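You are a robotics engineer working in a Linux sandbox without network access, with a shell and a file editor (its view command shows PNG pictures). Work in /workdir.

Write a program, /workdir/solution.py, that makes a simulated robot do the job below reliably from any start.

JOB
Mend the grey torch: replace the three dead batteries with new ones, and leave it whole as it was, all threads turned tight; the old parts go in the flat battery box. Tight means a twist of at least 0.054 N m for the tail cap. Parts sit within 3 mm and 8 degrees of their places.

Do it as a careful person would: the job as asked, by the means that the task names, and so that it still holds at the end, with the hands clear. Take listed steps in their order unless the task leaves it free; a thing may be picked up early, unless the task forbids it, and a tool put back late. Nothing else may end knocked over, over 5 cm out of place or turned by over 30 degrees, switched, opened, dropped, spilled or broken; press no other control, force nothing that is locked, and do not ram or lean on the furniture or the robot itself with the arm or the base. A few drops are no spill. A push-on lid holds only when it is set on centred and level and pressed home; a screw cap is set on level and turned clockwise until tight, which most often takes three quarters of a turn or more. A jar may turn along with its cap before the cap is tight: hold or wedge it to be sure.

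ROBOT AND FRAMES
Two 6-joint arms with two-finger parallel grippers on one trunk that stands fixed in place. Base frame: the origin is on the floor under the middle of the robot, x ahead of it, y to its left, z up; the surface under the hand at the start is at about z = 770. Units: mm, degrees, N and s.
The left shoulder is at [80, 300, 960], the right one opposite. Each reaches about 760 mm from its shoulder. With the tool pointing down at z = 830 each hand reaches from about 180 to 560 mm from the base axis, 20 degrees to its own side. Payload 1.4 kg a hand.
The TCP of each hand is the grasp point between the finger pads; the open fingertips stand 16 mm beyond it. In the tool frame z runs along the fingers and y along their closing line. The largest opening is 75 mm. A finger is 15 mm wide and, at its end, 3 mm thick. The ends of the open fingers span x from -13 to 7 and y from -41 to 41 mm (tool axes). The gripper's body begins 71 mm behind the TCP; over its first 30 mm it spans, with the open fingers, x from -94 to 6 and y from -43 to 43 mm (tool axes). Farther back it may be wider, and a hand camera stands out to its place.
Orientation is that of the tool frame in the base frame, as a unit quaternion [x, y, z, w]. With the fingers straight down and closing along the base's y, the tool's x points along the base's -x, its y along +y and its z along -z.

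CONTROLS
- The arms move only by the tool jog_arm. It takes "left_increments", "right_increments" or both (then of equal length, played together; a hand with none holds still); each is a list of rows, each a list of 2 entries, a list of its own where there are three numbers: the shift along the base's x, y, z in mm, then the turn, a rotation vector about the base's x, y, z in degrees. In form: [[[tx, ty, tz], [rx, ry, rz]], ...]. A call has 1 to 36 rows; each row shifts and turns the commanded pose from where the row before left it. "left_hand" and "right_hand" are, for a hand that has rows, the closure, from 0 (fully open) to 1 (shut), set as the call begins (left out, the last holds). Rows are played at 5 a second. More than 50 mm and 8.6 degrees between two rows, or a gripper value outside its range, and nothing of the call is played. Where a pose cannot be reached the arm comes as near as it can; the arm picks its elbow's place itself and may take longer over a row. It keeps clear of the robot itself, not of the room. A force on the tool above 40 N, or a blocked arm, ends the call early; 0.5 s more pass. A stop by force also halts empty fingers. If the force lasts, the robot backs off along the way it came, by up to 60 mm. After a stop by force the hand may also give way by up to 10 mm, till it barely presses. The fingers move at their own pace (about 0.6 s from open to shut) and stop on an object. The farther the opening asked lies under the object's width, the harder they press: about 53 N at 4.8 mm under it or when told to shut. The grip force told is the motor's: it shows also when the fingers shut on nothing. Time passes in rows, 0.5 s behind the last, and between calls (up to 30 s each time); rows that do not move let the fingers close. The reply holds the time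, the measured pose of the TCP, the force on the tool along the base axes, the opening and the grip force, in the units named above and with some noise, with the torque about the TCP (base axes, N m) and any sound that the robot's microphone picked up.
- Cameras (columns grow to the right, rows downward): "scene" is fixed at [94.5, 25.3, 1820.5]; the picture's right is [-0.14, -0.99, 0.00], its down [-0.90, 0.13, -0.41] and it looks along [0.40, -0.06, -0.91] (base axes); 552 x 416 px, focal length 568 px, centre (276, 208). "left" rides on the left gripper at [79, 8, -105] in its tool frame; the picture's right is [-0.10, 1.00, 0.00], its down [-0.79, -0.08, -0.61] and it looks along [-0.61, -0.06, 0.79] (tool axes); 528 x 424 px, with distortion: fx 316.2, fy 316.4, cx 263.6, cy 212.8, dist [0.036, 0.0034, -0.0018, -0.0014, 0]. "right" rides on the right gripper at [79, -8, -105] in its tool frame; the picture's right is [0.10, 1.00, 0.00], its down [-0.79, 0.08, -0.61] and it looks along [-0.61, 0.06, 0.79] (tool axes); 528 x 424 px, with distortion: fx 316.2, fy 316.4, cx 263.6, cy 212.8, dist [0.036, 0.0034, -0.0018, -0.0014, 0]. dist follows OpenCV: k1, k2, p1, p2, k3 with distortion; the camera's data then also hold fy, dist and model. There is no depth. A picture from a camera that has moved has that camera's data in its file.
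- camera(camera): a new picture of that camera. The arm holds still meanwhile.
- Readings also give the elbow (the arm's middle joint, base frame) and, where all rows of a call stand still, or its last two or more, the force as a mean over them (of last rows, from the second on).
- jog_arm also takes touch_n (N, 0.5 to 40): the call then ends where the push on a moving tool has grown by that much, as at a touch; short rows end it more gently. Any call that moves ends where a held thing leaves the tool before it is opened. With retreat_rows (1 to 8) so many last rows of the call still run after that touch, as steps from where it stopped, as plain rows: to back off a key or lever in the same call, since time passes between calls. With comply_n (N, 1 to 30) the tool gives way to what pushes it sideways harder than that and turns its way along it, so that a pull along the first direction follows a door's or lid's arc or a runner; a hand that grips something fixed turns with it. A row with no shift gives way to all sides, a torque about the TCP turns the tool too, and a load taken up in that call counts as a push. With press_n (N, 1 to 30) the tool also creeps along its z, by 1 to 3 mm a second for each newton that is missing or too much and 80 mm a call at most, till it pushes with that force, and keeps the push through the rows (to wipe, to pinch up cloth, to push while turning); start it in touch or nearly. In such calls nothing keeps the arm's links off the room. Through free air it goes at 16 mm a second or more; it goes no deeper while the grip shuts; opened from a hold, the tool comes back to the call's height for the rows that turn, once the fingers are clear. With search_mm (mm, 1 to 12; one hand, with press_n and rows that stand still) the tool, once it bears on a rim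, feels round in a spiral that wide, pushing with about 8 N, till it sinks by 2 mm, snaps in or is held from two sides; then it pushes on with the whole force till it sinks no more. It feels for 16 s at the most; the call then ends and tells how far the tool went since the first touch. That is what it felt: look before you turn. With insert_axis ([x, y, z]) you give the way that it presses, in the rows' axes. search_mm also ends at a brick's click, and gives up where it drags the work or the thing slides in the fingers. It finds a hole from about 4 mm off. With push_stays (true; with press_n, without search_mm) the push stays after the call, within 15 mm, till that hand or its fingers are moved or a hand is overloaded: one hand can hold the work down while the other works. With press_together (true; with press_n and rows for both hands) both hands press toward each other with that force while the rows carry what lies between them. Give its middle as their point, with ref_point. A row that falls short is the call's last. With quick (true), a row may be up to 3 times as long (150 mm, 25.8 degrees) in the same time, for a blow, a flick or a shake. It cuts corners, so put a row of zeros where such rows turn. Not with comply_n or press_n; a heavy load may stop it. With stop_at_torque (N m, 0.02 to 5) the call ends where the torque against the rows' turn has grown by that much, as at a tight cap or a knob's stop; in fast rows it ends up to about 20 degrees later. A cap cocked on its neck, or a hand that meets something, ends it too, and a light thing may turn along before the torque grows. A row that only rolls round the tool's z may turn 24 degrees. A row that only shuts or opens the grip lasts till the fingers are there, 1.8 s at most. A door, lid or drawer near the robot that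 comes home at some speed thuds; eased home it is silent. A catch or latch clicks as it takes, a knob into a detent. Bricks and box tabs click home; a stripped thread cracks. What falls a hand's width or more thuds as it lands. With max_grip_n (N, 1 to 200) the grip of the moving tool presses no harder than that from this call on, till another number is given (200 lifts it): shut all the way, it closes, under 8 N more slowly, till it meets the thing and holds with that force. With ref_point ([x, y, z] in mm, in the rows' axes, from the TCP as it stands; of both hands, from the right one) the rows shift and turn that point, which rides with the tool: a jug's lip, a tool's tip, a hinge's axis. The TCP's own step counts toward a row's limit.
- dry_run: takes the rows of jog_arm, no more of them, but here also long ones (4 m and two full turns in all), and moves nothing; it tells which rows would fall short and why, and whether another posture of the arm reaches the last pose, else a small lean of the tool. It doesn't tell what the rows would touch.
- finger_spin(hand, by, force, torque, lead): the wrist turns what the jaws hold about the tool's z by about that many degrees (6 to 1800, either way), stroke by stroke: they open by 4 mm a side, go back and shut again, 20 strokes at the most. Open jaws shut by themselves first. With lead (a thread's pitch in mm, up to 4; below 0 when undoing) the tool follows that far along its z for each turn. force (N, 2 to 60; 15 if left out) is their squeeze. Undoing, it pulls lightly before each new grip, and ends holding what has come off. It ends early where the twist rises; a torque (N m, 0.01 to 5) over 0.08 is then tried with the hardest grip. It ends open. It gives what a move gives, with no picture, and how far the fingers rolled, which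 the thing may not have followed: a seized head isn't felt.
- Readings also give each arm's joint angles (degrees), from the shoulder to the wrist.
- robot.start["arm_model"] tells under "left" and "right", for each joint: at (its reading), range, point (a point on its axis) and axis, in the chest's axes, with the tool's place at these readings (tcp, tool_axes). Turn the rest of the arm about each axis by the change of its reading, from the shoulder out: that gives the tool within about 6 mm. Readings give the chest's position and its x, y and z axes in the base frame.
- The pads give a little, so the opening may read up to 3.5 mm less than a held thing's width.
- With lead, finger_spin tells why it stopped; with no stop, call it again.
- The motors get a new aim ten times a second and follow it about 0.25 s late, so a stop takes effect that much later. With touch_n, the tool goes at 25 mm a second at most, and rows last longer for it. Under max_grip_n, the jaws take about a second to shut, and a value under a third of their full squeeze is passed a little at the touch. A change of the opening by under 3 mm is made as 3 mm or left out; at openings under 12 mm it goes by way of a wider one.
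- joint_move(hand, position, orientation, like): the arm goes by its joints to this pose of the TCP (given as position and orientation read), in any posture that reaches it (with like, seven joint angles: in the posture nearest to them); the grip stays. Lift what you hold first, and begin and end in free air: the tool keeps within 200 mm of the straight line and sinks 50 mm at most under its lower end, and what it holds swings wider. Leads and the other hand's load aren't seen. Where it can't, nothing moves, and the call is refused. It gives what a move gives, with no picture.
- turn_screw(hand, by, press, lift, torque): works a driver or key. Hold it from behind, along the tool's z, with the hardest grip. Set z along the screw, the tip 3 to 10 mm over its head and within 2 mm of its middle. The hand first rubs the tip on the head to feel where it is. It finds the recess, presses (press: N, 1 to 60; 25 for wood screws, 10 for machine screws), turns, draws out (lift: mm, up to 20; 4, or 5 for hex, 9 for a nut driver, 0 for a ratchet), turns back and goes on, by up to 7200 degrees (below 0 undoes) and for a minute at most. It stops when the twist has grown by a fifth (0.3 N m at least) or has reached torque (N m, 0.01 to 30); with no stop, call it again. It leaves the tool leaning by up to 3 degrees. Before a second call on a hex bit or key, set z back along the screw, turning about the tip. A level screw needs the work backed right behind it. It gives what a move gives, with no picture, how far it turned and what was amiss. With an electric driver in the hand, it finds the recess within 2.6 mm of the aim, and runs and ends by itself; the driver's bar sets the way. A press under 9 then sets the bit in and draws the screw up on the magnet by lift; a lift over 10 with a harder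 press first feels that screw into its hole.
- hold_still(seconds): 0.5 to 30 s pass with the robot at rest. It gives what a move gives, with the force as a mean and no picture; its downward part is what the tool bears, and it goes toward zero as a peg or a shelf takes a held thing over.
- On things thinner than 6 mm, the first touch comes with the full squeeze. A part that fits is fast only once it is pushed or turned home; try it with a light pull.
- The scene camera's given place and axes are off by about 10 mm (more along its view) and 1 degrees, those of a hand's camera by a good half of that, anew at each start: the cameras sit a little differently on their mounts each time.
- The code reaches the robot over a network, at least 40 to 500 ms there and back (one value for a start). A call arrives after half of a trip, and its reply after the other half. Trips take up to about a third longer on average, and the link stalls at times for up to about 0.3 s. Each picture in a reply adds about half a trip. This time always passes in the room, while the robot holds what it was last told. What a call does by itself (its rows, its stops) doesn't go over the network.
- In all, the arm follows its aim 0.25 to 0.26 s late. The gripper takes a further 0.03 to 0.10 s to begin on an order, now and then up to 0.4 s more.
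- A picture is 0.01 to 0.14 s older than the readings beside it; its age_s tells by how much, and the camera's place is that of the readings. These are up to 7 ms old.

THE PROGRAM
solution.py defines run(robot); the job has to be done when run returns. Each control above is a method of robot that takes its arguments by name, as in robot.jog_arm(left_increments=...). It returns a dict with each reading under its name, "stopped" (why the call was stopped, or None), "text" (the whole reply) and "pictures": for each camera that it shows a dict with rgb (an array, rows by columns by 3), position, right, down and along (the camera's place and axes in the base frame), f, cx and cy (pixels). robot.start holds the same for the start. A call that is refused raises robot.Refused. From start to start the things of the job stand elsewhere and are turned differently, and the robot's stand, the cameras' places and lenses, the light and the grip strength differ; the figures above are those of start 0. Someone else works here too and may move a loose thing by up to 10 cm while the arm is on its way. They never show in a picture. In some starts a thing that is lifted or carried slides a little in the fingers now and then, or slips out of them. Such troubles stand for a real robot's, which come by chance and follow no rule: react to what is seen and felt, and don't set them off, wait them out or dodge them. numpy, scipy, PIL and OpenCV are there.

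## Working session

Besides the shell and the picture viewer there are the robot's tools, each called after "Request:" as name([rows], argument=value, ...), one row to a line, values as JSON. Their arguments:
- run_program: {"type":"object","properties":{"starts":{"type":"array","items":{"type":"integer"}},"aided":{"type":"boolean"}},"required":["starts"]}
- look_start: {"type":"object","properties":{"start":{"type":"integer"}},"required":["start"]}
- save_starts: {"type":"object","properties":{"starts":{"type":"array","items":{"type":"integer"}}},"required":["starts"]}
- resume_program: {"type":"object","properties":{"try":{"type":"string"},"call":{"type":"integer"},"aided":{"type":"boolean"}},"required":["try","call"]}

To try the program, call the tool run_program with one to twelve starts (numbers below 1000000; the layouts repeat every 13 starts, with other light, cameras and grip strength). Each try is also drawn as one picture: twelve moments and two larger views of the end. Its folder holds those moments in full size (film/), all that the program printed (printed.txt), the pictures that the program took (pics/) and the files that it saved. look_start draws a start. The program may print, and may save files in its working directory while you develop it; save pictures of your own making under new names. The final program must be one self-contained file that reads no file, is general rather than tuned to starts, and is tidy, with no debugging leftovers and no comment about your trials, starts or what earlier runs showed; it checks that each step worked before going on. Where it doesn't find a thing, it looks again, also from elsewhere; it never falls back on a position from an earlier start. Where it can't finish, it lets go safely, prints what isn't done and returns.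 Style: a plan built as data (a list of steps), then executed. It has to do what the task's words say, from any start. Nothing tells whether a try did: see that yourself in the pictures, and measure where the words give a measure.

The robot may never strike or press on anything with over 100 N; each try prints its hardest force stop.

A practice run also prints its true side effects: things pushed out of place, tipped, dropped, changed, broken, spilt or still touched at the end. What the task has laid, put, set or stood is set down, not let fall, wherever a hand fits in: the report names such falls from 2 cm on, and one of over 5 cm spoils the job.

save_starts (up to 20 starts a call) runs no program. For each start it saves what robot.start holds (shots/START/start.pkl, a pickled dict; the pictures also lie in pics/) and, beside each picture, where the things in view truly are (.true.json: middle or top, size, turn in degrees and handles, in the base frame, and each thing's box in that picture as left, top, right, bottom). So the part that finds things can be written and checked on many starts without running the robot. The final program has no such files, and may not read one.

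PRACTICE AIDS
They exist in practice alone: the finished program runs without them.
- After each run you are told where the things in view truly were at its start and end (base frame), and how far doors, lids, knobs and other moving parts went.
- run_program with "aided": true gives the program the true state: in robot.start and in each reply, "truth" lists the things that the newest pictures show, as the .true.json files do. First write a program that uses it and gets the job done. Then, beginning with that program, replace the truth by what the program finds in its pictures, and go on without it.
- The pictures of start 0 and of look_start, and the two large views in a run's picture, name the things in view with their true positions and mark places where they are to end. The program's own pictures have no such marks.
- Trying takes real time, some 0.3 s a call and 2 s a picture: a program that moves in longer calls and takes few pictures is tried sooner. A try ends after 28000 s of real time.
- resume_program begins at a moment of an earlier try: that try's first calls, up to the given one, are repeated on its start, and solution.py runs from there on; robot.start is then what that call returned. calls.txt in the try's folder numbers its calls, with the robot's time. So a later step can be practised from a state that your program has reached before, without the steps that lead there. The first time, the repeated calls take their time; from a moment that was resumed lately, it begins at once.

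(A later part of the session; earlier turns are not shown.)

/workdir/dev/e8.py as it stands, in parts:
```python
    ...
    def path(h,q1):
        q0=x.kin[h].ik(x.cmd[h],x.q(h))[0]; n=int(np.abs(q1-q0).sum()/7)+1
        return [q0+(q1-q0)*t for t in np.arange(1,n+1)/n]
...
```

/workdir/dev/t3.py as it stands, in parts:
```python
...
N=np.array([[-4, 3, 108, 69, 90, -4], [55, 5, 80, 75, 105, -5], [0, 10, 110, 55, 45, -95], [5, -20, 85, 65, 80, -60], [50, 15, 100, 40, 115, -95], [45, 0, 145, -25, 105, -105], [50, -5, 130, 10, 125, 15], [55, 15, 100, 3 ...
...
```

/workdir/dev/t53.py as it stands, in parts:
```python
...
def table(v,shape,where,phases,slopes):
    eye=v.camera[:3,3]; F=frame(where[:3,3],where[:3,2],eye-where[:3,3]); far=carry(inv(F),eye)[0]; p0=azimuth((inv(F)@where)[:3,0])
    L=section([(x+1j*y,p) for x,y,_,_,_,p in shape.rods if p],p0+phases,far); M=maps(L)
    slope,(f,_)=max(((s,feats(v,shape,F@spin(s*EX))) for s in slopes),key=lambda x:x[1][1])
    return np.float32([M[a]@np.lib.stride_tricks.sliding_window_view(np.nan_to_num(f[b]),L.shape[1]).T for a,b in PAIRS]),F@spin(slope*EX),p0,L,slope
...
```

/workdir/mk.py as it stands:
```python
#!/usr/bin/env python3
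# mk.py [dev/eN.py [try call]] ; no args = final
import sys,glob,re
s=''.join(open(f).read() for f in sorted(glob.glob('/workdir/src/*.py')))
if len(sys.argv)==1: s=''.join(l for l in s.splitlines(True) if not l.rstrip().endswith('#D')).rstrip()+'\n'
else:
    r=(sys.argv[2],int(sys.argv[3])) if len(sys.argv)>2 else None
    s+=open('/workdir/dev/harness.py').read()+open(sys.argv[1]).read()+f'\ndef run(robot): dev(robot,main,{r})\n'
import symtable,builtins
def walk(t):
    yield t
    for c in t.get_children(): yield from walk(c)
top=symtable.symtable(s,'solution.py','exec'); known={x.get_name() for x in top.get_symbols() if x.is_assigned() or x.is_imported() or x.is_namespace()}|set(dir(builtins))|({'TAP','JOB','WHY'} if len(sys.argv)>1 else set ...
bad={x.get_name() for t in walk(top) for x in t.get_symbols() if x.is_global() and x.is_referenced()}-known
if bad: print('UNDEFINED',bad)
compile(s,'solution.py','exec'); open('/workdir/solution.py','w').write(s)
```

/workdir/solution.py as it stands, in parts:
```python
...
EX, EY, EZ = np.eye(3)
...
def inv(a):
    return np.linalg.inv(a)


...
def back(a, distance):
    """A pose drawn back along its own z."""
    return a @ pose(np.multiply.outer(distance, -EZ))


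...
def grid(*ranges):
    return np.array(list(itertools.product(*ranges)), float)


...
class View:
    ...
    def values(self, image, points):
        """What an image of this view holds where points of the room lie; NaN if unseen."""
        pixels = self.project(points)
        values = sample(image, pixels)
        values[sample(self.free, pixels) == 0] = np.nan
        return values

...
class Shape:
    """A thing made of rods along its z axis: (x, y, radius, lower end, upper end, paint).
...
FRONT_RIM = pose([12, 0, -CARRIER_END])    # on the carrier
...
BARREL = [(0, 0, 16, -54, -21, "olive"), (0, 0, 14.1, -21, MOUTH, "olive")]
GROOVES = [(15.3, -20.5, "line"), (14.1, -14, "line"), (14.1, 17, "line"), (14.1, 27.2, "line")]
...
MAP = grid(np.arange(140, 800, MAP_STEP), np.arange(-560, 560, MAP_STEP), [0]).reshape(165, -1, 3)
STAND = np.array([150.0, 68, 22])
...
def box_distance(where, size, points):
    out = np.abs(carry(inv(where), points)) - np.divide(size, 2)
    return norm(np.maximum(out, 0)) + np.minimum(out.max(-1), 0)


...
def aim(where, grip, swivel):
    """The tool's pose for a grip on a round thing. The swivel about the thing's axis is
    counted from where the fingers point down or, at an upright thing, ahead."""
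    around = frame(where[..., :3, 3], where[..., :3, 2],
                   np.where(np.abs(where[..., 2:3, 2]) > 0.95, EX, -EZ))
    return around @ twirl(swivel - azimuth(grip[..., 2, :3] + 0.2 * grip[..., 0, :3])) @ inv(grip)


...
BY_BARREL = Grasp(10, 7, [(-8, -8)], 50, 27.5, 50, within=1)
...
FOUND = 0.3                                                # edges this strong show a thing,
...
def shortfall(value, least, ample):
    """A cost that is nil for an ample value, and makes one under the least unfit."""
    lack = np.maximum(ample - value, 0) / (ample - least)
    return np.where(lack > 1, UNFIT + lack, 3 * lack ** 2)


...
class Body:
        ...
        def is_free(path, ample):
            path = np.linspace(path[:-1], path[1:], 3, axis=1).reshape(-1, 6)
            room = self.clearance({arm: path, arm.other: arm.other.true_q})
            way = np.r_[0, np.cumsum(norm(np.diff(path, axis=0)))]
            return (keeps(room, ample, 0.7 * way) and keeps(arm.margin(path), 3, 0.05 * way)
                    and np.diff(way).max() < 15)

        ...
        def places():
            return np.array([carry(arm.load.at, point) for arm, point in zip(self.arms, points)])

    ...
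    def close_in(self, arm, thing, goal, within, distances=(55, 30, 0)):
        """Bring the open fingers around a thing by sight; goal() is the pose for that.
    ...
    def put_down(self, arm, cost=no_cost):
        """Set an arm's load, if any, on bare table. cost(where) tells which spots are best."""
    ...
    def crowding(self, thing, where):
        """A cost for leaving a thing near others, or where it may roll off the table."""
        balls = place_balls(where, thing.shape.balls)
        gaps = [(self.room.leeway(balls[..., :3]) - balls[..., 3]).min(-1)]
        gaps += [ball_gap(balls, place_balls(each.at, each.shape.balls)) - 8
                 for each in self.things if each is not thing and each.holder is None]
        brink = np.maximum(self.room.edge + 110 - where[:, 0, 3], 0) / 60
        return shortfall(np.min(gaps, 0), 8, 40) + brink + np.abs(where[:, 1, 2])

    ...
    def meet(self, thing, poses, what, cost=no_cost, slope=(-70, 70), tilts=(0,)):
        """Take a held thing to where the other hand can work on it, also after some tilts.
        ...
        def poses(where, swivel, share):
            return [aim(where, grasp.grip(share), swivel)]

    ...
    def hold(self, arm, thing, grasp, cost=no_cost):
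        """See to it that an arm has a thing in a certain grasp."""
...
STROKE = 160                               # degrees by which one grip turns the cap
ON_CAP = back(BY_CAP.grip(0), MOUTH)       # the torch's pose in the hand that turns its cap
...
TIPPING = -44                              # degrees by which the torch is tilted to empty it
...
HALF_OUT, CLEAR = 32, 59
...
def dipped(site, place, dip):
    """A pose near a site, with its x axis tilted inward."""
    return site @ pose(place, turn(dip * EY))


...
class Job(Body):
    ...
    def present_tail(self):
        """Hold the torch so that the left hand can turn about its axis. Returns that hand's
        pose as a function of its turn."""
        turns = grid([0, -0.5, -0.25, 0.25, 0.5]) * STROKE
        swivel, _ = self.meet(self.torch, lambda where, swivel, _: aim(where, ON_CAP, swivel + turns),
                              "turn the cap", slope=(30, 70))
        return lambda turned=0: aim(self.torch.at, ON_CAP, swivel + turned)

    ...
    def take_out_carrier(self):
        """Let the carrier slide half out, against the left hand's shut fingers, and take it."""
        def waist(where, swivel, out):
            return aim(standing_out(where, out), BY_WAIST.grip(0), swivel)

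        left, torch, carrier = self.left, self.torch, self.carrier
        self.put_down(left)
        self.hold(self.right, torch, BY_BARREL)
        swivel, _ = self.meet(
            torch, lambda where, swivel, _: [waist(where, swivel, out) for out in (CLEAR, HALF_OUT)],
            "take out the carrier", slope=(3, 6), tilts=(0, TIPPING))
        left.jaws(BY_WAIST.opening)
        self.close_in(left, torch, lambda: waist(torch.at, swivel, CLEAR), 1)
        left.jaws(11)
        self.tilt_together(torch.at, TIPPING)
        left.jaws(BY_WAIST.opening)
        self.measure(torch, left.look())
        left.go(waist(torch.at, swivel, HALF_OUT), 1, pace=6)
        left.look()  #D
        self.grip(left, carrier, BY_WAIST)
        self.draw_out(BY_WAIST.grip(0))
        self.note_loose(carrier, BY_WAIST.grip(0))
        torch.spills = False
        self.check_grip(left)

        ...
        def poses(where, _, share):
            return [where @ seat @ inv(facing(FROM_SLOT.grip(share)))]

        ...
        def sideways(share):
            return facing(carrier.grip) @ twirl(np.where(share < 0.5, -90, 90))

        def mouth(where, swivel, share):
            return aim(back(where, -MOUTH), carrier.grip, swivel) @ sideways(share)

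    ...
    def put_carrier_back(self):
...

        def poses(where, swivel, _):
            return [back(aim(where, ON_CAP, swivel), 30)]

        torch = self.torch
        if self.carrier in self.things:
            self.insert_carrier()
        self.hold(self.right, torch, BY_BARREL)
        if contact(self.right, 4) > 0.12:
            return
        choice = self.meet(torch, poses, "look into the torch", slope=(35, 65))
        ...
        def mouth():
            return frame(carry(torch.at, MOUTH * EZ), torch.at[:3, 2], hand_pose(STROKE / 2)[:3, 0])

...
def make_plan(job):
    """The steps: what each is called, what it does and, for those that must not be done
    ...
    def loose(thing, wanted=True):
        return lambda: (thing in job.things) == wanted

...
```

```bash
cd /workdir; python3 - <<'E'
import sys
sys.path.insert(0,'/workdir/dev'); from ed import *
sub('64','''        """A cost for leaving a thing near others, or where it may roll off the table."""''','''        """A cost for leaving a thing near others, far out, or where it may roll off the table."""''',
'''        brink = np.maximum(self.room.edge + 110 - where[:, 0, 3], 0) / 60
        return shortfall(np.min(gaps, 0), 8, 40) + brink + np.abs(where[:, 1, 2])''',
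'''        x = where[:, 0, 3]
        remote = np.maximum(self.room.edge + 110 - x, 0) + np.maximum(x - 470, 0)
        return shortfall(np.min(gaps, 0), 8, 40) + remote / 60 + np.abs(where[:, 1, 2])''')
E
./mk.py; wc solution.py; awk 'length>100{print FILENAME":"FNR": "length": "$0}' src/*.py | grep -v '#D$'; cat src/10_geometry.py; sed -n 1,147p src/20_arm.py
```

```text
  2567  15056 125201 solution.py
src/10_geometry.py:4: 118: said otherwise; most helpers also take stacks of them. The job is the list of steps made by make_plan(), near the end.
src/20_arm.py:19: 101: FINGER_BALLS = np.array([[2, 1.5, 12.5, 3.5], [-5, 1.5, 12.5, 3.5], [2, 2.5, 3, 4], [-12, 2.5, 3, 4],
src/20_arm.py:151: 101:         forearm = np.insert(np.linspace(pivots[..., 2, :], pivots[..., 3, :], 6, axis=-2), 3, 42, -1)
src/30_view.py:61: 102:         return (self.tone - self.ground) @ np.float32([[1 / 3, 1, 0], [1 / 3, -1, 1], [1 / 3, 0, -1]])
src/45_shapes.py:37: 103:     return [(p, o.mean(0), paint) for p, o in zip(points.reshape(-1, 6, 3), outward.reshape(-1, 6, 3))]
src/45_shapes.py:61: 114:             for inset, depth, paint in (0, 0.5, "red"), (0, 0.5, None), (2.3, 0.5, None), (1, self.size[2], None):
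src/45_shapes.py:298: 101:                     rings=GROOVES + [(14.1, 37.3, "line"), (10.5, 52.5, None), (2.8, 52.5, "white")])
src/50_room.py:108: 114:             clutter &= box_distance(self.stand, STAND, MAP + self.stand[2, 3] * EZ) > np.where(red > -0.17, 55, 0)
src/50_room.py:134: 105:         views = [view for view in views if np.isfinite(view.values(view.tone, where[None, :3, 3])).all()]
src/62_motion.py:94: 102:         path = next((path for ample in (22, 6) for path in (map(mouth_up, paths) if spills else paths)
src/70_job.py:53: 102:         self.seating = None                    # the slot being filled, and the left hand's pose there
src/70_job.py:74: 103:         places = sorted((where for where, strength in fits if strength > FOUND), key=lambda a: a[1, 3])
src/70_job.py:119: 102:         swivel, _ = self.meet(self.torch, lambda where, swivel, _: aim(where, ON_CAP, swivel + turns),
src/70_job.py:179: 101:             torch, lambda where, swivel, _: [waist(where, swivel, out) for out in (CLEAR, HALF_OUT)],
src/70_job.py:256: 103:         view = self.close_in(left, carrier, lambda: back(poses(carrier.at, *choice)[0], 9), 1, (45, 0))
src/70_job.py:427: 102:             return [dipped(mouth(where, swivel, share), place, dip) @ inv(sideways(share) @ FRONT_RIM)
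src/70_job.py:582: 103:             cramped = (np.maximum(12 - to_heap, 0) / 3) ** 2 + (np.maximum(3 - to_walls, 0) / 1.5) ** 2
src/80_plan.py:26: 101:         plan += [(f"box dead cell {number}", partial(job.box_cell, dead, berth), loose(dead, False))]
"""Replace the three cells of the grey torch.

Units are mm, degrees and N. A pose is a 4 x 4 matrix in the base frame unless it is
said otherwise; most helpers also take stacks of them. The job is the list of steps made by make_plan(), near the end.
"""
import itertools
from contextlib import suppress
from functools import partial

import cv2
import numpy as np
import scipy.sparse as sparse
from numpy.lib.stride_tricks import sliding_window_view
from scipy.ndimage import gaussian_filter1d
from scipy.optimize import least_squares, minimize
from scipy.spatial.transform import Rotation

TABLE_Z = 770.0
EX, EY, EZ = np.eye(3)


class Trouble(Exception):
    """A step did not work out."""


class Lost(Trouble):
    """A thing is not where it should be."""

    def __init__(self, thing):
        super().__init__(f"the {thing.name} is not where it should be")
        self.thing = thing


class OutOfReach(Trouble):
    """No posture serves."""


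# ---------------------------------------------------------------- geometry

def norm(v):
    return np.linalg.norm(v, axis=-1)


def unit(v):
    v = np.asarray(v, float)
    return v / (norm(v)[..., None] + 1e-12)


def turn(vector):
    """Rotation matrix of a rotation vector."""
    vector = np.asarray(vector, float)
    return Rotation.from_rotvec(vector.reshape(-1, 3), True).as_matrix().reshape(*vector.shape, 3)


def angle(a, b):
    return np.degrees(np.arccos(np.clip((unit(a) * unit(b)).sum(-1), -1, 1)))


def heading(azimuth, elevation=0.0):
    az, el = np.radians(np.broadcast_arrays(azimuth, elevation))
    return np.stack([np.cos(az) * np.cos(el), np.sin(az) * np.cos(el), np.sin(el)], -1)


def azimuth(v):
    return np.degrees(np.arctan2(v[..., 1], v[..., 0]))


def wrap(degrees, period=360):
    return (degrees + period / 2) % period - period / 2


def pose(place=(0, 0, 0), axes=np.eye(3)):
    many = np.broadcast_shapes(np.shape(place)[:-1], np.shape(axes)[:-2])
    result = np.tile(np.eye(4), many + (1, 1))
    result[..., :3, :3], result[..., :3, 3] = axes, place
    return result


def frame(place, z, x):
    """Pose with the given z axis, and its x axis as near to x as may be."""
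    z, y = np.broadcast_arrays(unit(z), unit(np.cross(z, x)))
    return pose(place, np.stack([np.cross(y, z), y, z], -1))


def spin(vector):
    return pose(axes=turn(vector))


def inv(a):
    return np.linalg.inv(a)


def carry(a, points):
    """Points given in the frame a, expressed in the frame that a is given in."""
    if a.ndim == 2:
        return np.asarray(points, float) @ a[:3, :3].T + a[:3, 3]
    if np.ndim(points) == 1:
        return a[..., :3, :3] @ points + a[..., :3, 3]
    return points @ a[..., :3, :3].swapaxes(-1, -2) + a[..., None, :3, 3]


def back(a, distance):
    """A pose drawn back along its own z."""
    return a @ pose(np.multiply.outer(distance, -EZ))


def gap(a, b):
    """Shift and rotation vector that lead from pose b to pose a."""
    rotation = Rotation.from_matrix(a[:3, :3] @ b[:3, :3].T)
    return np.r_[a[:3, 3] - b[:3, 3], rotation.as_rotvec(degrees=True)]


def moved(a, step):
    """Pose a after a shift, or a shift and a rotation vector."""
    step = np.r_[step, 0, 0, 0]
    return pose(a[:3, 3] + step[:3], turn(step[3:6]) @ a[:3, :3])


def grid(*ranges):
    return np.array(list(itertools.product(*ranges)), float)


def place_balls(a, balls):
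    """Like carry, for balls given as x, y, z and radius."""
    centres = carry(a, balls[:, :3])
    return np.concatenate([centres, balls[:, 3:] + 0 * centres[..., :1]], -1)


def ball_gap(some, others):
    """The least distance between two sets of balls."""
    a, b = some[..., :3], others[..., :3].swapaxes(-1, -2)
    squares = (a * a).sum(-1, keepdims=True) + (b * b).sum(-2, keepdims=True) - 2 * a @ b
    return (np.sqrt(np.abs(squares)) - some[..., 3:] - others[..., None, :, 3]).min((-1, -2))


# ---------------------------------------------------------------- the arms

JOINTS = [0, 1, 3, 4, 5, 6]                                # the third entry is no real joint
BAND = np.array([0.22, 0.2, 0.32, 0.42, 0.52, 0.5])         # lead that overcomes friction,
DRAG = np.array([0, 0.085, 0.09, 0.45, 0.3, 0])             # and more of it per N m of weight
WRIST = np.array([0, 0, 0, 1, 1, 1])
SUBSETS = grid(*[(0, 1)] * 6)[1:]
BACKLASH = np.array([0.165, 0.05, 0.02, 0.02, 0.06, 0.05])
FLEX = np.array([0, 0.043, 0.033, 0.29, 0.89, 0])          # degrees per N m of weight
STIFFNESS = np.radians([80, 80, 80, 10, 10, 10])           # N m per degree
TIP = 16.0                                                 # from the TCP to the fingertips
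WRIST_CENTRE = np.array([-44.0, 0, -166.2])                 # in the tool frame
STILL = [[0.0, 0.0, 0.0], [0.0, 0.0, 0.0]]
# Balls (x, y, z, radius) in the tool frame that fill the hand, and one finger at no opening.
HAND_BALLS = np.vstack([grid([-76, -44, -12], [-26, 26], [-89], [23]),
                        grid([-88, 0], [-38, 0, 38], [-77], [10]),
                        [[-44, 0, -125, 38], [-44, 0, -166, 45], [86, 0, -114, 38],
                         [35, 0, -115, 22]]])
FINGER_BALLS = np.array([[2, 1.5, 12.5, 3.5], [-5, 1.5, 12.5, 3.5], [2, 2.5, 3, 4], [-12, 2.5, 3, 4],
                         [1, 3.5, -8, 5], [-21, 3, -8, 5], [-1, 5, -21, 7], [-31, 4, -21, 7],
                         [-3, 9, -39, 11], [-43, 7, -39, 10], [-6, 12, -58, 14], [-58, 9, -58, 12]])


def finger_balls(width):
    finger = FINGER_BALLS + [0, width / 2, 0, 0]
    return np.vstack([finger, finger * [1, -1, 1, 1]])


class Arm:
    """Kinematics, calibration and friction-aware motion of one arm."""

    def __init__(self, call, start, side):
        self.call, self.side, self.other = call, side, None
        self.sign = 1 if side == "left" else -1
        model, chest = start["arm_model"][side], np.array(start["chest position"])
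        self.zero = np.array(model["at"])[JOINTS]
        self.limits = np.array(model["range"])[JOINTS].T
        self.pivots = np.array(model["point"])[JOINTS] + chest
        self.axes = unit(np.array(model["axis"])[JOINTS])
        self.twists = np.zeros((6, 4, 4))
        self.twists[:, :3, :3] = np.cross(np.eye(3), self.axes[:, None])
        self.twists[:, :3, 3] = np.cross(self.pivots, self.axes)
        self.tool = frame(model["tcp"] + chest, model["tool_axes"][2], model["tool_axes"][0])
        self.base = np.eye(4)              # from the readings' frame to the true one
        self.offset = np.zeros(6)          # true joint angles less the read ones
        self.roughness = np.ones(6)        # the friction band's width, against the usual one
        self.bias = np.zeros(6)            # the middle of that band
        self.lash = np.zeros(6)            # the side on which the gears bear, -1 to 1
        self.q = np.array(start[side + "_joint angles"])[JOINTS]
        self.read(start)
        self.command = self.first_q = self.q
        self.read_mount = inv(self.forward(self.q)) @ camera_pose(start["pictures"][side])
        self.mount = self.read_mount
        self.ground = np.zeros(3, np.float32)      # the table top's tone in this camera
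        self.load, self.held_width = None, 0       # the thing in the fingers, and their opening

    # -- kinematics

    def links(self, q):
        """How each link has moved from the model's pose; q may hold many postures."""
        change = np.radians(np.asarray(q) - self.zero)[..., None, None]
        links = (np.eye(4) + np.sin(change) * self.twists
                 + (1 - np.cos(change)) * (self.twists @ self.twists))
        total = self.base
        for joint in range(6):
            total = links[..., joint, :, :] = total @ links[..., joint, :, :]
        return links

    def forward(self, q):
        return self.links(q)[..., 5, :, :] @ self.tool

    def skeleton(self, q):
        """The tool's pose, and each joint's pivot and axis."""
        links = self.links(q)
        pivots, axes = (np.einsum("...nij,nj->...ni", links[..., :3, :3], vectors)
                        for vectors in (self.pivots, self.axes))
        return links[..., 5, :, :] @ self.tool, pivots + links[..., :3, 3], axes

    def jacobian(self, q):
        tool, pivots, axes = self.skeleton(q)
        return tool, np.vstack([np.radians(np.cross(axes, tool[:3, 3] - pivots)).T, axes.T])

    def weight(self, q):
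        """Rough torque of the arm's own weight on each joint."""
        tool, pivots, axes = self.skeleton(q)
        centres = np.vstack([(pivots[:-1] + pivots[1:]) / 2, carry(tool, [-44, 0, -100])])
        loads = -np.array([0, 15, 10, 4.4, 3.9, 6.9])[:, None] * EZ / 1000
        return np.array([np.cross(centres[j:] - pivots[j], loads[j:]).sum(0) @ axes[j]
                         for j in range(6)])

    def adjust(self, offset, seat):
        """Take joint offsets and the base's misplacement. The readings are zeroed on the
        TCP in the first pose, so there the wrist's offsets only turn the tool."""
        self.offset, self.base = offset.copy(), np.eye(4)
        wrist = gap(self.forward(self.first_q), self.forward(self.first_q + offset * WRIST))
        foot = pose(self.pivots[0])
        self.base = moved(moved(foot, wrist[:3]), seat) @ inv(foot)

    def error(self, q, lash):
        return self.offset + FLEX * self.weight(q) - BACKLASH * lash

    @property
    def at(self):
        """The true pose of the tool."""
        return self.forward(self.true_q)

    @property
    def true_q(self):
        return self.q + self.error(self.q, self.lash)

    def rough_inverse(self, goal):
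        """Closed form for a yaw joint, three pitch joints and two wrist axes that meet.
        Places in the arm's plane are complex numbers: height + i * radius."""
        tool, pivots, _ = self.skeleton(np.zeros(6))
        tool, goal = inv(self.base) @ tool, inv(self.base) @ goal
        pivots = np.vstack([carry(inv(self.base), pivots[:4]), carry(tool, WRIST_CENTRE)])
        shoulder, upper, fore, last = np.diff(pivots[:, 2] + 1j * pivots[:, 0])
        x, y, z = np.moveaxis(carry(goal, WRIST_CENTRE) - pivots[0], -1, 0)
        yaw = np.arctan2(y, x)
        r = turn(np.degrees(-yaw)[..., None] * EZ) @ goal[..., :3, :3] @ tool[:3, :3].T
        pitch = np.arctan2(-self.sign * r[..., 0, 1], -self.sign * r[..., 2, 1])
        roll = np.arctan2(-self.sign * r[..., 1, 0], self.sign * r[..., 1, 2])
        span = z + 1j * np.hypot(x, y) - shoulder - last * np.exp(1j * pitch)
        bend = (abs(span) ** 2 - abs(upper) ** 2 - abs(fore) ** 2) / abs(2 * upper * fore)
        elbow = np.where(abs(bend) < 1, np.arccos(np.clip(bend, -1, 1)), 1 - bend)
        elbow = elbow - np.angle(fore / upper)
        lift = np.angle(span / (upper + fore * np.exp(1j * elbow)))
        return wrap(np.degrees(np.stack([-self.sign * yaw, lift, elbow, pitch - lift - elbow,
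                                         np.arccos(np.clip(r[..., 1, 1], -1, 1)), roll], -1)))

    def inverse(self, goal):
        """The joint angles that give a pose, or each of many."""
        q = self.rough_inverse(goal)
        return q + np.clip(q - self.rough_inverse(self.forward(q)), -1, 1)

    def margin(self, q):
        """How far the nearest joint is from its end, or the elbow from being stretched."""
        read = q - self.offset
        return np.minimum(np.minimum(read - self.limits[0], self.limits[1] - read).min(-1),
                          q[..., 2] - 25)

    def solve(self, goal):
        q = self.inverse(goal)
        if np.min(self.margin(q)) < -3:
            raise Trouble(f"the {self.side} hand cannot reach that far")
        return q
```

```bash
cd /workdir; cat src/30_view.py src/40_calibrate.py; sed -n 1,59p src/45_shapes.py; sed -n 220,320p src/45_shapes.py
```

```text
# ---------------------------------------------------------------- pictures

# Outline of one finger in the tool frame, at no opening, as its own camera sees it.
FINGER = np.array([[-38.8, 1.48, -21.3], [-18.4, 0.1, 1.4], [-5.7, 0.16, 15.9], [4.6, 0.16, 15.7],
                   [5.3, 2.67, 16.2], [5.5, 7.54, -11.8], [5.7, 20.63, -43.5]])


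def camera_pose(picture):
    return frame(picture["position"], picture["along"], picture["right"])


def sample(image, pixels):
    """Interpolated values of an image at pixels [..., (column, row)]."""
    flat = np.asarray(pixels, np.float32).reshape(-1, 2)
    padded = np.resize(flat, (len(flat) // 1024 + 1, 1024, 2))
    values = cv2.remap(image, padded, None, cv2.INTER_LINEAR, borderMode=cv2.BORDER_REPLICATE)
    return values.reshape(-1, *image.shape[2:])[:len(flat)].reshape(
        pixels.shape[:-1] + image.shape[2:])


class View:
    """A picture of a hand camera, with the true place from which it was taken."""

    def __init__(self, picture, arm):
        self.rgb, self.side, self.width = picture["rgb"], arm.side, arm.width
        self.focal = np.array([picture["f"], picture.get("fy", picture["f"])])
        self.centre = np.array([picture["cx"], picture["cy"]])
        self.lens = np.array(picture.get("dist", np.zeros(5)), float)
        self.q = arm.inverse(arm.base @ camera_pose(picture) @ inv(arm.read_mount))
        self.lash, self.ground = arm.lash, arm.ground
        self.hands = [(each.at, each.width) for each in (arm, arm.other)]
        self.loads = [(each.load.shape, each.load.at) for each in (arm, arm.other) if each.load]
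        self.locate(arm)

    @property
    def tone(self):
        return np.log(cv2.GaussianBlur(self.rgb.astype(np.float32), (0, 0), 0.7) + 8)

    def locate(self, arm):
        self.tool = arm.forward(self.q + arm.error(self.q, self.lash))
        self.camera = self.tool @ arm.mount
        self.free = np.ones(self.rgb.shape[:2], np.uint8)     # 0 where the hand itself is seen
        finger = np.vstack([FINGER, [[6, 29, -62], [6, 29, -72], [-55, 2, -40]]])
        parts = [(finger + EY * self.width / 2) * [1, side, 1] for side in (-1, 1)]
        parts.append(np.array([[6, -70, -59], [6, 70, -59], [6, 70, -85], [6, -70, -85]]))
        for part in parts:
            cv2.fillPoly(self.free, [self.project(carry(self.tool, part)).round().astype(int)], 0)
        self.free = cv2.erode(self.free, np.ones((5, 5)), borderValue=0)

    def project(self, points, camera=None):
        local = carry(inv(self.camera if camera is None else camera), points)
        flat = np.clip(local[..., :2] / np.maximum(local[..., 2:], 1), -3, 3)
        x, y = flat[..., 0], flat[..., 1]
        k1, k2, p1, p2, k3 = self.lens
        r2 = x * x + y * y
        gain = 1 + r2 * (k1 + r2 * (k2 + r2 * k3)) + 2 * (p1 * y + p2 * x)
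        return np.stack([x * gain + p2 * r2, y * gain + p1 * r2], -1) * self.focal + self.centre

    def colour(self):
        """Lightness, redness and yellowness of each pixel, against the table top's."""
        return (self.tone - self.ground) @ np.float32([[1 / 3, 1, 0], [1 / 3, -1, 1], [1 / 3, 0, -1]])

    def values(self, image, points):
        """What an image of this view holds where points of the room lie; NaN if unseen."""
        pixels = self.project(points)
        values = sample(image, pixels)
        values[sample(self.free, pixels) == 0] = np.nan
        return values

    def flatten(self, pixels):
        """Pixels as points of the undistorted image plane."""
        flat = (np.asarray(pixels, float) - self.centre) / self.focal
        return cv2.undistortPoints(flat.reshape(-1, 1, 2), np.eye(3), self.lens).reshape(flat.shape)

    def rays(self, pixels):
        return unit(np.insert(self.flatten(pixels), 2, 1, -1) @ self.camera[:3, :3].T)

    def on_level(self, pixels, height):
        rays, eye = self.rays(pixels), self.camera[:3, 3]
        return eye + rays * (height - eye[2]) / np.minimum(rays[..., 2:], -1e-3)


def consensus(values):
    """The median over the views that see a point; NaN where none does."""
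    ranked = np.sort(values, 0)
    count = np.isfinite(ranked).sum(0, keepdims=True)
    return np.take_along_axis(ranked, np.r_[(count - 1) // 2, count // 2], 0).mean(0)


# ---------------------------------------------------------------- calibration

def finger_edges(view, mount):
    """Pixels along the fingers' outline, and the outward normals there."""
    pixels, normals = [], []
    for side in (-1, 1):
        corners = (FINGER + EY * view.width / 2) * [1, side, 1]
        for a, b, count in zip(corners, corners[1:], (8, 8, 5, 2, 10, 10)):
            line = view.project(np.linspace(a, b, count + 2), mount)
            pixels.append(line[1:-1])
            normals.append(unit(line[2:] - line[:-2])[:, ::-1] * [side, -side])
    return np.vstack(pixels), np.vstack(normals)


def fit_mount(arm, views):
    """Where the camera sits on the hand, from the dark fingers before a plain ground.

    Returns the mount and the outline's misfit in pixels."""
    def contrast(view, pixels, normals, reach):
        grey = greys[view]
        return sample(grey, pixels + reach * normals) - sample(grey, pixels - reach * normals)

    def rough(shift):
        mount = moved(arm.read_mount, shift)
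        return sum(np.tanh(contrast(v, *finger_edges(v, mount), 5) / 20).sum() for v in views)

    def misfit(change):
        mount = moved(arm.read_mount, change)
        return np.concatenate([((finger_edges(v, mount)[0] - seen) * normals).sum(1)
                               for v, seen, normals in edges] + [change / [8, 8, 8, 0.8, 0.8, 0.8]])

    greys = {view: np.exp(view.tone).mean(2) for view in views}
    change = np.r_[max(grid(*[range(-18, 19, 3)] * 3), key=rough), 0, 0, 0]
    for reach in (10, 5, 2, 2):
        edges, steps = [], np.arange(-reach, reach + 0.01, 0.1)
        for view in views:
            pixels, normals = finger_edges(view, moved(arm.read_mount, change))
            across = pixels[:, None] + steps[:, None] * normals[:, None]
            rise = gaussian_filter1d(contrast(view, across, normals[:, None], 1), 5)
            edges.append((view, pixels + steps[rise.argmax(1), None] * normals, normals))
        fit = least_squares(misfit, change, loss="soft_l1", max_nfev=10)
        change = fit.x
    return moved(arm.read_mount, change), np.percentile(np.abs(fit.fun), 80)


def features(view):
    grey = (255 * (cv2.cvtColor(view.rgb, cv2.COLOR_RGB2GRAY) / 255) ** 0.7).astype(np.uint8)
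    mask = cv2.erode(view.free, np.ones((15, 15)))
    sift = cv2.SIFT_create(900, contrastThreshold=0.025, enable_precise_upscale=True)
    points, marks = sift.detectAndCompute(grey, mask)
    if len(points) < 10:
        return np.zeros((0, 2)), None
    return np.array([p.pt for p in points]), np.sqrt(marks / marks.sum(1, keepdims=True))


def tracks(views):
    """Spots seen in three views or more: view index, spot index and image-plane point."""
    found = [features(view) for view in views]
    flat = [v.flatten(p) if len(p) else p for v, (p, _) in zip(views, found)]
    first = np.cumsum([0] + [len(p) for p in flat])
    links = []
    for i, j in itertools.combinations(np.flatnonzero(np.diff(first)), 2):
        alike = found[i][1] @ found[j][1].T
        a, b = np.arange(len(alike)), alike.argmax(1)
        second, best = np.partition(alike, -2)[:, -2:].T
        base = views[i].camera[:3, 3] - views[j].camera[:3, 3]
        skew = np.cross(views[i].rays(found[i][0]), views[j].rays(found[j][0])[b]) @ unit(base)
        good = ((alike.argmax(0)[b] == a) & (1 - best < 0.6 * (1 - second))
                & (np.abs(skew) < 0.15 + 25 / (norm(base) + 1)))
        a, b = a[good], b[good]
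        if len(a) >= 14:
            fits = cv2.findEssentialMat(flat[i][a], flat[j][b], np.eye(3), cv2.USAC_DEFAULT, 0.99,
                                        1 / views[i].focal[0])[1]
            if fits is not None and fits.sum() >= 12:
                a, b = a[fits[:, 0] > 0], b[fits[:, 0] > 0]
                links += zip(-best[a], a + first[i], b + first[j])
    owner = np.repeat(np.arange(len(views)), np.diff(first))
    label = np.arange(len(owner))
    members = [{view: k} for k, view in enumerate(owner)]
    for _, a, b in sorted(links):
        kept, joined = members[label[a]], members[label[b]]
        if kept.keys().isdisjoint(joined):
            label[list(joined.values())] = label[a]
            kept.update(joined)
    good = np.bincount(label)[label] >= 3
    return owner[good], np.unique(label[good], return_inverse=True)[1], np.vstack(flat)[good]


class Bundle:
    """Spots of the room that several views share, as a measure of the cameras' poses."""

    def __init__(self, views):
        self.view, self.spot, self.flat = tracks(views)
        if len(self.view) < 300:
            raise Trouble("too little is seen to calibrate the arms")
        self.focal, self.count = views[0].focal[0], self.spot.max() + 1
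        cameras = np.array([view.camera for view in views])[self.view]
        rays = unit(np.einsum("nij,nj->ni", cameras[:, :3, :3], np.insert(self.flat, 2, 1, 1)))
        across = np.eye(3) - 0.999 * rays[:, :, None] * rays[:, None]
        guess = (cameras[:, :3, 3] + 350 * rays)[..., None]
        self.places = np.linalg.solve(self.per_spot(across), self.per_spot(across @ guess))[..., 0]

    def per_spot(self, values):
        total = np.zeros((self.count,) + values.shape[1:])
        np.add.at(total, self.spot, values)
        return total

    def improve(self, cameras, blur, solve):
        """One robust Gauss-Newton step; solve(matrix, gradient) gives the cameras' share.

        Returns the median misfit in pixels."""
        axes, arrow = cameras[self.view, :3, :3], self.places[self.spot] - cameras[self.view, :3, 3]
        local = np.einsum("nji,nj->ni", axes, arrow)
        depth = np.maximum(local[:, 2:], 30)
        miss = self.focal * (self.flat - local[:, :2] / depth)
        weight = (depth > 30) / np.hypot(blur, norm(miss))[:, None]
        slope = np.dstack([np.tile(np.eye(2), (len(miss), 1, 1)), -local[:, :2] / depth])
        by_spot = slope @ axes.transpose(0, 2, 1) * (self.focal * weight / depth)[..., None]
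        by_camera = np.dstack([-by_spot, np.radians(np.cross(by_spot, arrow[:, None]))])
        own = np.linalg.inv(self.per_spot(by_spot.transpose(0, 2, 1) @ by_spot) + 1e-5 * np.eye(3))
        own, by_spot, by_camera = (
            sparse.bsr_matrix((blocks, index, np.arange(len(index) + 1)),
                              (len(index) * blocks.shape[1], count * blocks.shape[2])).tocsr()
            for blocks, index, count in ((own, np.arange(self.count), self.count),
                                         (by_spot, self.spot, self.count),
                                         (by_camera, self.view, len(cameras))))
        residual, shared = (miss * weight).ravel(), by_camera.T @ by_spot
        pull = by_spot.T @ residual
        step = solve((by_camera.T @ by_camera - shared @ own @ shared.T).toarray(),
                     by_camera.T @ residual - shared @ (own @ pull))
        self.places += (own @ (pull - shared.T @ step)).reshape(-1, 3)
        return np.median(norm(miss))


def fit_offsets(arms, views):
    """Adjust both arms' models so that all views agree. Returns the misfit in pixels."""
    bundle, count = Bundle(views), len(views)
    owners = [[arm.side for arm in arms].index(view.side) for view in views]
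    spread = [0.4, 0.4, 0.4, 3, 3, 3, 2.4, 2.4, 2.4, 0.23, 0.23, 0.05] * 2
    prior = np.r_[spread, [0.3, 0.3, 0.3, 0.06, 0.06, 0.06] * count] ** -2.0
    state = np.zeros(len(prior))
    chain = np.hstack([np.zeros((6 * count, 24)), np.eye(6 * count)])
    for k, (view, owner) in enumerate(zip(views, owners)):
        arm = arms[owner]
        _, pivots, axes = arm.skeleton(view.q)
        axes, levers = np.vstack([axes, np.eye(3)]), view.camera[:3, 3] - pivots[np.r_[:6, 0, 0, 0]]
        turns = np.vstack([np.radians(np.cross(axes, levers)).T, axes.T])
        turns[:3, :6] -= arm.jacobian(arm.first_q)[1][:3] * WRIST
        chain[6 * k:6 * k + 6, 12 * owner:12 * owner + 12] = np.c_[
            turns[:, :6], np.eye(6, 3), turns[:, 6:]]

    def solve(matrix, gradient):
        step = np.linalg.solve(chain.T @ matrix @ chain + np.diag(prior),
                               chain.T @ gradient - prior * state)
        state[:] += step
        return chain @ step

    for blur in (30, 20, 10, 10, 5, 5, 3, 2, 1.5, 1, 1, 0.7, 0.6, 0.5, 0.5, 0.5, 0.5):
        cameras = np.array([moved(view.camera, slack)
                            for view, slack in zip(views, state[24:].reshape(-1, 6))])
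        bundle.improve(cameras, blur, lambda matrix, gradient: 0 * gradient)
        misfit = bundle.improve(cameras, blur, solve)
        for arm, (offset, seat) in zip(arms, state[:24].reshape(2, 2, 6)):
            arm.adjust(offset, seat)
        for view, owner in zip(views, owners):
            view.locate(arms[owner])
    return misfit


# ---------------------------------------------------------------- shapes in pictures

def to_fingers(points, narrow, wide):
    """About how far points of the tool frame lie from the fingers, at any opening between two."""
    x, y, z = np.moveaxis(points, -1, 0)
    outer = wide / 2 + np.maximum(6.3 - 0.175 * z, 3.5 - 0.41 * z)
    return np.max([z - TIP - 0.7, -71 - z, x - 6.5, -75 - x, 0.66 * (z - TIP) - 0.75 * (x + 7),
                   narrow / 2 - np.abs(y), np.abs(y) - outer], 0)


def finger_gap(*hands):
    """The room between the fingers of two hands, each given by its pose and two openings."""
    gaps = []
    for (tool, *widths), (other, *others) in hands, hands[::-1]:
        balls = place_balls(inv(other) @ tool, np.vstack([finger_balls(each) for each in widths]))
        gaps.append((to_fingers(balls[..., :3], *others) - balls[..., 3]).min(-1))
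    return np.minimum(*gaps)


def in_hand(points, width):
    """Which points of the tool frame lie within the fingers or the gripper's body."""
    in_body = (np.abs(points - [-44, 0, -85]) < [50, 45, 22]).all(-1)
    return in_body | (to_fingers(points, width, width) < 0)


def in_the_way(points, view, shape):
    """Which points lay within the hands at the time of a view, or in loads other than shape."""
    hidden = [in_hand(carry(inv(tool), points), width) for tool, width in view.hands]
    hidden += [other.holds(carry(inv(where), points)) for other, where in view.loads
               if other is not shape]
    return np.any(hidden, 0)


def pieces(points, outward, paint):
    """An edge cut into pieces of six points, each with its outward way and paint."""
    outward = np.broadcast_to(outward, points.shape)
    return [(p, o.mean(0), paint) for p, o in zip(points.reshape(-1, 6, 3), outward.reshape(-1, 6, 3))]


class Tub:
    """The shape of an open box, with its origin in the middle of its top. What lies in it is
    given as pairs of a pose and a shape."""

    def __init__(self, size, contents):
        self.size, self.contents = size, contents

    def inset(self, points):
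        """How far points lie within the inner faces of the walls."""
        return (self.size[:2] / 2 - 3 - np.abs(points[..., :2])).min(-1)

    def holds(self, points):
        inside = (np.abs(self.inset(points) + 1.2) < 0.6) & (points[..., 2] < -0.6)
        for where, shape in self.contents:
            inside |= shape.holds(carry(inv(where), points))
        return inside

    def edges(self, eye):
        result = []
        for side in range(0, 360, 90):
    rays = np.exp(1j * np.arctan2(np.arange(-14, 14.1, 0.25), -distance))
    seen = (centres * np.exp(1j * np.radians(turns))[:, None, None] - distance) / rays[:, None]
    chords = radii ** 2 - seen.imag ** 2
    depths = np.where(chords > 0, seen.real - np.sqrt(np.abs(chords)), np.inf)
    return np.where(np.isfinite(depths.min(-1)), labels[depths.argmin(-1)], 0)


def stripes(shape, where, view):
    """The tones along the y axis of a pose, each taken over a stretch of its z axis."""
    points = carry(where, grid([0], np.arange(-20, 20.1, 0.25), np.linspace(-17, 17, 24)))
    sight = points + unit(view.camera[:3, 3] - points) * np.r_[2:25, 25:100:3][:, None, None]
    tones = view.values(view.tone - view.ground, points)
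    tones[in_the_way(sight, view, shape).any(0)] = np.nan
    tones = tones.reshape(-1, 24, 3).swapaxes(0, 1)
    return np.where(np.isfinite(tones).sum(0) < 4, np.nan, consensus(tones))


def match_stripes(labels, tones):
    """How likely the tones are for each cross section and each shift of it, as logarithms."""
    def change(values):
        return np.diff(np.float64(values), axis=1, append=0)

    cell, fin, outer = labels > 3, (labels > 0) & (labels < 4), np.abs(change(labels > 0))
    at_side = cv2.dilate(outer, np.ones((1, 7))) > 0
    crease = fin & (change(fin) == 0) & (change(np.ceil(labels)) != 0)
    (red, green, blue), step = tones.T, np.roll(tones, -3, 0) - np.roll(tones, 2, 0)
    rise, edge = np.arcsinh(step[:, 0] / 0.25), np.arcsinh(norm(step) / 0.15)
    line = np.arcsinh((np.roll(blue, 4) + np.roll(blue, -4) - 2 * blue) / 0.3)
    redness, light = np.clip((red - green) / 0.6, 0, 1), np.clip(blue, -1, 1.5)
    shade = np.clip(red - np.percentile(np.nan_to_num(red[32:-32], nan=-2), 92), -2, 0.2)
    clues = [(change(cell) * ~at_side, 1.28 * rise),
             (np.abs(change(cell)) * ~at_side, 0 * red - 1.29),
             (change(cell) * at_side, 0.48 * rise),
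             (change(labels == 4), 0.41 * np.arcsinh(step @ [5, -5, 0])),
             (outer, 1.83 * edge),
             (crease, 0.55 * edge - 0.8),
             (labels == 4, 0.21 * redness + 0.052 * shade - 0.137),
             (labels == 5, 0.042 * shade - 0.15 * np.maximum(redness - 0.4, 0)),
             (fin, 0.036 * edge - 0.083 * redness - 0.053 * light - 0.061),
             ((labels % 1 > 0) & ~at_side, -0.185 * line)]
    return sum(where @ sliding_window_view(np.nan_to_num(worth), labels.shape[1]).T
               for where, worth in clues)


def fit_turn(shape, guess, doubt, view, any_slot=False):
    """By how much the carrier is turned about its axis from a guess that has some doubt, and
    that may have mistaken one slot for another. Returns that turn, the doubt that is left, and
    the shift across the line of sight."""
    square = frame(guess[:3, 3], guess[:3, 2], view.camera[:3, 3] - guess[:3, 3])
    tones = max((stripes(shape, square @ spin(slope * EX), view) for slope in range(-6, 7, 2)),
                key=lambda tones: np.nansum((tones[5:] - tones[:-5]) ** 2))
    turns, shifts = np.arange(-180, 180, 2.5), np.arange(-6, 6.1, 0.25)
    labels = cross_section(shape, turns + azimuth((inv(square) @ guess)[:3, 0]),
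                           carry(inv(square), view.camera[:3, 3])[0])
    surprise = (turns / doubt) ** 2
    if any_slot:
        surprise = np.minimum(surprise, (wrap(turns, 120) / doubt) ** 2 + 5)
    odds = match_stripes(labels, tones) - ((shifts / 2.5) ** 2 + surprise[:, None]) / 2
    odds = np.exp(odds - odds.max())
    best = odds.sum(1).argmax()
    doubt = np.sqrt(np.average(wrap(turns - turns[best], 120) ** 2, weights=odds.sum(1)))
    return turns[best], doubt, shifts[odds[best].argmax()] * square[:3, 1]


PAINTS = {"red": [6.0, -3, -3], "white": [0.0, 2, 6], "on wood": [-4.5, 0, 8]}
FIN = np.array([11.5, 1.0, 49])
SLOTS = (0, 120, 240)
SEAT = 6.6
SPRUNG = 1.7                               # by how much its spring shifts a cell toward plus
PLUS_FACE = frame(21.3 * EZ, EX, EZ)       # on a cell
CARRIER_END = 26.2
FRONT_RIM = pose([12, 0, -CARRIER_END])    # on the carrier
MOUTH = 38.0                               # from the middle of the torch to its open end
SPIGOT = np.array([12.5, 0, -3.8])          # a point on the lip of the cap's threaded ring
BARREL = [(0, 0, 16, -54, -21, "olive"), (0, 0, 14.1, -21, MOUTH, "olive")]
GROOVES = [(15.3, -20.5, "line"), (14.1, -14, "line"), (14.1, 17, "line"), (14.1, 27.2, "line")]
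BODY_SHAPE = Shape(*BARREL, rings=GROOVES + [(12.4, MOUTH, None)])
TORCH_SHAPE = Shape(BARREL[0], (0, 0, 14.1, -21, 52.5, "olive"),
                    rings=GROOVES + [(14.1, 37.3, "line"), (10.5, 52.5, None), (2.8, 52.5, "white")])
CAP_SHAPE = Shape((0, 0, 14.1, 0, 14.5, "olive"), (0, 0, SPIGOT[0], SPIGOT[2], 0, None),
                  rings=[(10.5, 14.5, None), (2.8, 14.5, "white")])
DEAD_SHAPE = Shape((0, 0, 5.2, -22, 21.3, "red"))
FRESH_SHAPE = Shape((0, 0, 5.2, -22, 21.3, "white"), rings=[(5.1, 21.3, None), (5.2, 11.8, "line")])
RACKED_SHAPE = Shape((0, 0, 5.2, -6, 21.3, None), rings=FRESH_SHAPE.rings)
FILLED_HOLE = Shape((0, 0, 5.2, -6, 21.3, "on wood"))


def carrier_shape(paints):
    discs = [(0, 0, 12, -CARRIER_END, -24.2, None), (0, 0, 12, 24.2, CARRIER_END, None)]
    cells = [(*SEAT * heading(slot)[:2], 5.2, -21.5, 21.5, paint)
             for slot, paint in zip(SLOTS, paints) if paint]
    return Shape(*discs, *cells, fins=[slot + 60 for slot in SLOTS])
```

```bash
cd /workdir; python3 - <<'E'
import sys,glob,re
sys.path.insert(0,'/workdir/dev'); from ed import *
sub('10','''"""Replace the three cells of the grey torch.

Units are mm, degrees and N. A pose is a 4 x 4 matrix in the base frame unless it is
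said otherwise; most helpers also take stacks of them. The job is the list of steps made by make_plan(), near the end.
"""''','''"""Replace the three cells of the grey torch.

The job is the list of steps made by make_plan(), near the end. The arms first calibrate
themselves from their cameras' pictures; then every grip and every fit is guided by sight and feel.

Units are mm, degrees and N. A pose is a 4 x 4 matrix in the base frame unless it is said
otherwise; most helpers also take stacks of them.
"""''')
sub('20','''FINGER_BALLS = np.array([[2, 1.5, 12.5, 3.5], [-5, 1.5, 12.5, 3.5], [2, 2.5, 3, 4], [-12, 2.5, 3, 4],
                         [1, 3.5, -8, 5], [-21, 3, -8, 5], [-1, 5, -21, 7], [-31, 4, -21, 7],
                         [-3, 9, -39, 11], [-43, 7, -39, 10], [-6, 12, -58, 14], [-58, 9, -58, 12]])''',
'''FINGER_BALLS = np.array([[2, 1.5, 12.5, 3.5], [-5, 1.5, 12.5, 3.5], [2, 2.5, 3, 4],
                         [-12, 2.5, 3, 4], [1, 3.5, -8, 5], [-21, 3, -8, 5],
                         [-1, 5, -21, 7], [-31, 4, -21, 7], [-3, 9, -39, 11],
                         [-43, 7, -39, 10], [-6, 12, -58, 14], [-58, 9, -58, 12]])''',
'''        forearm = np.insert(np.linspace(pivots[..., 2, :], pivots[..., 3, :], 6, axis=-2), 3, 42, -1)
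''','''        centres = np.linspace(pivots[..., 2, :], pivots[..., 3, :], 6, axis=-2)
        forearm = np.insert(centres, 3, 42, -1)
''','0.52, 0.5])         #','0.52, 0.5])        #','0.3, 0])             #','0.3, 0])            #','-166.2])                 #','-166.2])                #')
sub('30','''        return (self.tone - self.ground) @ np.float32([[1 / 3, 1, 0], [1 / 3, -1, 1], [1 / 3, 0, -1]])''',
'''        mix = np.float32([[1 / 3, 1, 0], [1 / 3, -1, 1], [1 / 3, 0, -1]])
        return (self.tone - self.ground) @ mix''')
sub('45','''    outward = np.broadcast_to(outward, points.shape)
    return [(p, o.mean(0), paint) for p, o in zip(points.reshape(-1, 6, 3), outward.reshape(-1, 6, 3))]''',
'''    outward = np.broadcast_to(outward, points.shape).reshape(-1, 6, 3).mean(1)
    return [(piece, way, paint) for piece, way in zip(points.reshape(-1, 6, 3), outward)]''',
'''        result = []
        for side in range(0, 360, 90):''','''        rims = (0, 0.5, "red"), (0, 0.5, None), (2.3, 0.5, None), (1, self.size[2], None)
        result = []
        for side in range(0, 360, 90):''',
'''            for inset, depth, paint in (0, 0.5, "red"), (0, 0.5, None), (2.3, 0.5, None), (1, self.size[2], None):''',
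'''            for inset, depth, paint in rims:''',
'''TORCH_SHAPE = Shape(BARREL[0], (0, 0, 14.1, -21, 52.5, "olive"),
                    rings=GROOVES + [(14.1, 37.3, "line"), (10.5, 52.5, None), (2.8, 52.5, "white")])''',
'''TORCH_SHAPE = Shape(BARREL[0], (0, 0, 14.1, -21, 52.5, "olive"), rings=GROOVES + [
    (14.1, 37.3, "line"), (10.5, 52.5, None), (2.8, 52.5, "white")])''',
'''-3.8])          #''','''-3.8])         #''')
sub('50','''            clutter &= box_distance(self.stand, STAND, MAP + self.stand[2, 3] * EZ) > np.where(red > -0.17, 55, 0)''',
'''            to_stand = box_distance(self.stand, STAND, MAP + self.stand[2, 3] * EZ)
            clutter &= to_stand > np.where(red > -0.17, 55, 0)''',
'''        views = [view for view in views if np.isfinite(view.values(view.tone, where[None, :3, 3])).all()]''',
'''        views = [view for view in views
                 if np.isfinite(view.values(view.tone, where[None, :3, 3])).all()]''')
sub('62','''        path = next((path for ample in (22, 6) for path in (map(mouth_up, paths) if spills else paths)
                     if is_free(path, ample)), None)''','''        free = (path for ample in (22, 6) for path in (map(mouth_up, paths) if spills else paths)
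                if is_free(path, ample))
        path = next(free, None)''')
sub('70','''# the slot being filled, and the left hand's pose there''','''# the slot being filled, and the left hand's pose''',
'''        places = sorted((where for where, strength in fits if strength > FOUND), key=lambda a: a[1, 3])
''','''        places = [where for where, strength in fits if strength > FOUND]
        places.sort(key=lambda where: where[1, 3])
''',
'''        turns = grid([0, -0.5, -0.25, 0.25, 0.5]) * STROKE
        swivel, _ = self.meet(self.torch, lambda where, swivel, _: aim(where, ON_CAP, swivel + turns),
                              "turn the cap", slope=(30, 70))
''','''        def poses(where, swivel, _):
            return aim(where, ON_CAP, swivel + grid([0, -0.5, -0.25, 0.25, 0.5]) * STROKE)

        swivel, _ = self.meet(self.torch, poses, "turn the cap", slope=(30, 70))
''',
'''        left, torch, carrier = self.left, self.torch, self.carrier
        self.put_down(left)
        self.hold(self.right, torch, BY_BARREL)
        swivel, _ = self.meet(
            torch, lambda where, swivel, _: [waist(where, swivel, out) for out in (CLEAR, HALF_OUT)],
            "take out the carrier", slope=(3, 6), tilts=(0, TIPPING))
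''','''        def poses(where, swivel, _):
            return [waist(where, swivel, out) for out in (CLEAR, HALF_OUT)]

        left, torch, carrier = self.left, self.torch, self.carrier
        self.put_down(left)
        self.hold(self.right, torch, BY_BARREL)
        swivel, _ = self.meet(torch, poses, "take out the carrier", slope=(3, 6),
                              tilts=(0, TIPPING))
''',
'''        view = self.close_in(left, carrier, lambda: back(poses(carrier.at, *choice)[0], 9), 1, (45, 0))
''','''        view = self.close_in(left, carrier, lambda: back(poses(carrier.at, *choice)[0], 9), 1,
                             (45, 0))
''',
'''            return [dipped(mouth(where, swivel, share), place, dip) @ inv(sideways(share) @ FRONT_RIM)
''','''            rim = sideways(share) @ FRONT_RIM
            return [dipped(mouth(where, swivel, share), place, dip) @ inv(rim)
''',
'''            cramped = (np.maximum(12 - to_heap, 0) / 3) ** 2 + (np.maximum(3 - to_walls, 0) / 1.5) ** 2
''','''            cramped = np.maximum(12 - to_heap, 0) ** 2 / 9 + np.maximum(3 - to_walls, 0) ** 2 / 2.25
''')
sub('80','''        plan += [(f"box dead cell {number}", partial(job.box_cell, dead, berth), loose(dead, False))]''',
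'''        plan += [(f"box dead cell {number}", partial(job.box_cell, dead, berth),
                  loose(dead, False))]''')
E
./mk.py; awk 'length>100{print FNR": "length": "$0}' solution.py; grep -n -B3 "^# ------" solution.py | cut -c1-90 | awk '{printf "%s|", $0} /# -----/{print ""}' | cut -c1-220; python3 -m pyflakes solution.py 2>&1 | head; python3 -m pycodestyle --max-line-length=100 solution.py 2>&1 | head -20
```

```text
38-    """No posture serves."""|39-|40-|41:# ---------------------------------------------------------------- geometry|
--|136-    return (np.sqrt(np.abs(squares)) - some[..., 3:] - others[..., None, :, 3]).min((-|137-|138-|139:# ---------------------------------------------------------------- the arms|
--|442-        return View(picture, self)|443-|444-|445:# ---------------------------------------------------------------- pictures|
--|532-    return np.take_along_axis(ranked, np.r_[(count - 1) // 2, count // 2], 0).mean(0)|533-|534-|535:# ---------------------------------------------------------------- calibration|
--|701-    return misfit|702-|703-|704:# ---------------------------------------------------------------- shapes in pictures|
--|1014-    return Shape(*discs, *cells, fins=[slot + 60 for slot in SLOTS])|1015-|1016-|1017:# ---------------------------------------------------------------- the room|
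--|1184-                + np.maximum(self.edge + 90 - points[..., 0], 0) / 50)|1185-|1186-|1187:# ---------------------------------------------------------------- the things of the |
--|1307-UPRIGHT = (BY_TAIL, BY_CAP)                # the grasps for things that stand|1308-|1309-|1310:# ---------------------------------------------------------------- the robot as a who|
--|1922-            self.missing.remove(thing)|1923-|1924-|1925:# ---------------------------------------------------------------- the steps of the j|
--|2523-            arm.jaws(75)|2524-|2525-|2526:# ---------------------------------------------------------------- the plan|
python3.13: No module named pyflakes
python3.13: No module named pycodestyle
```

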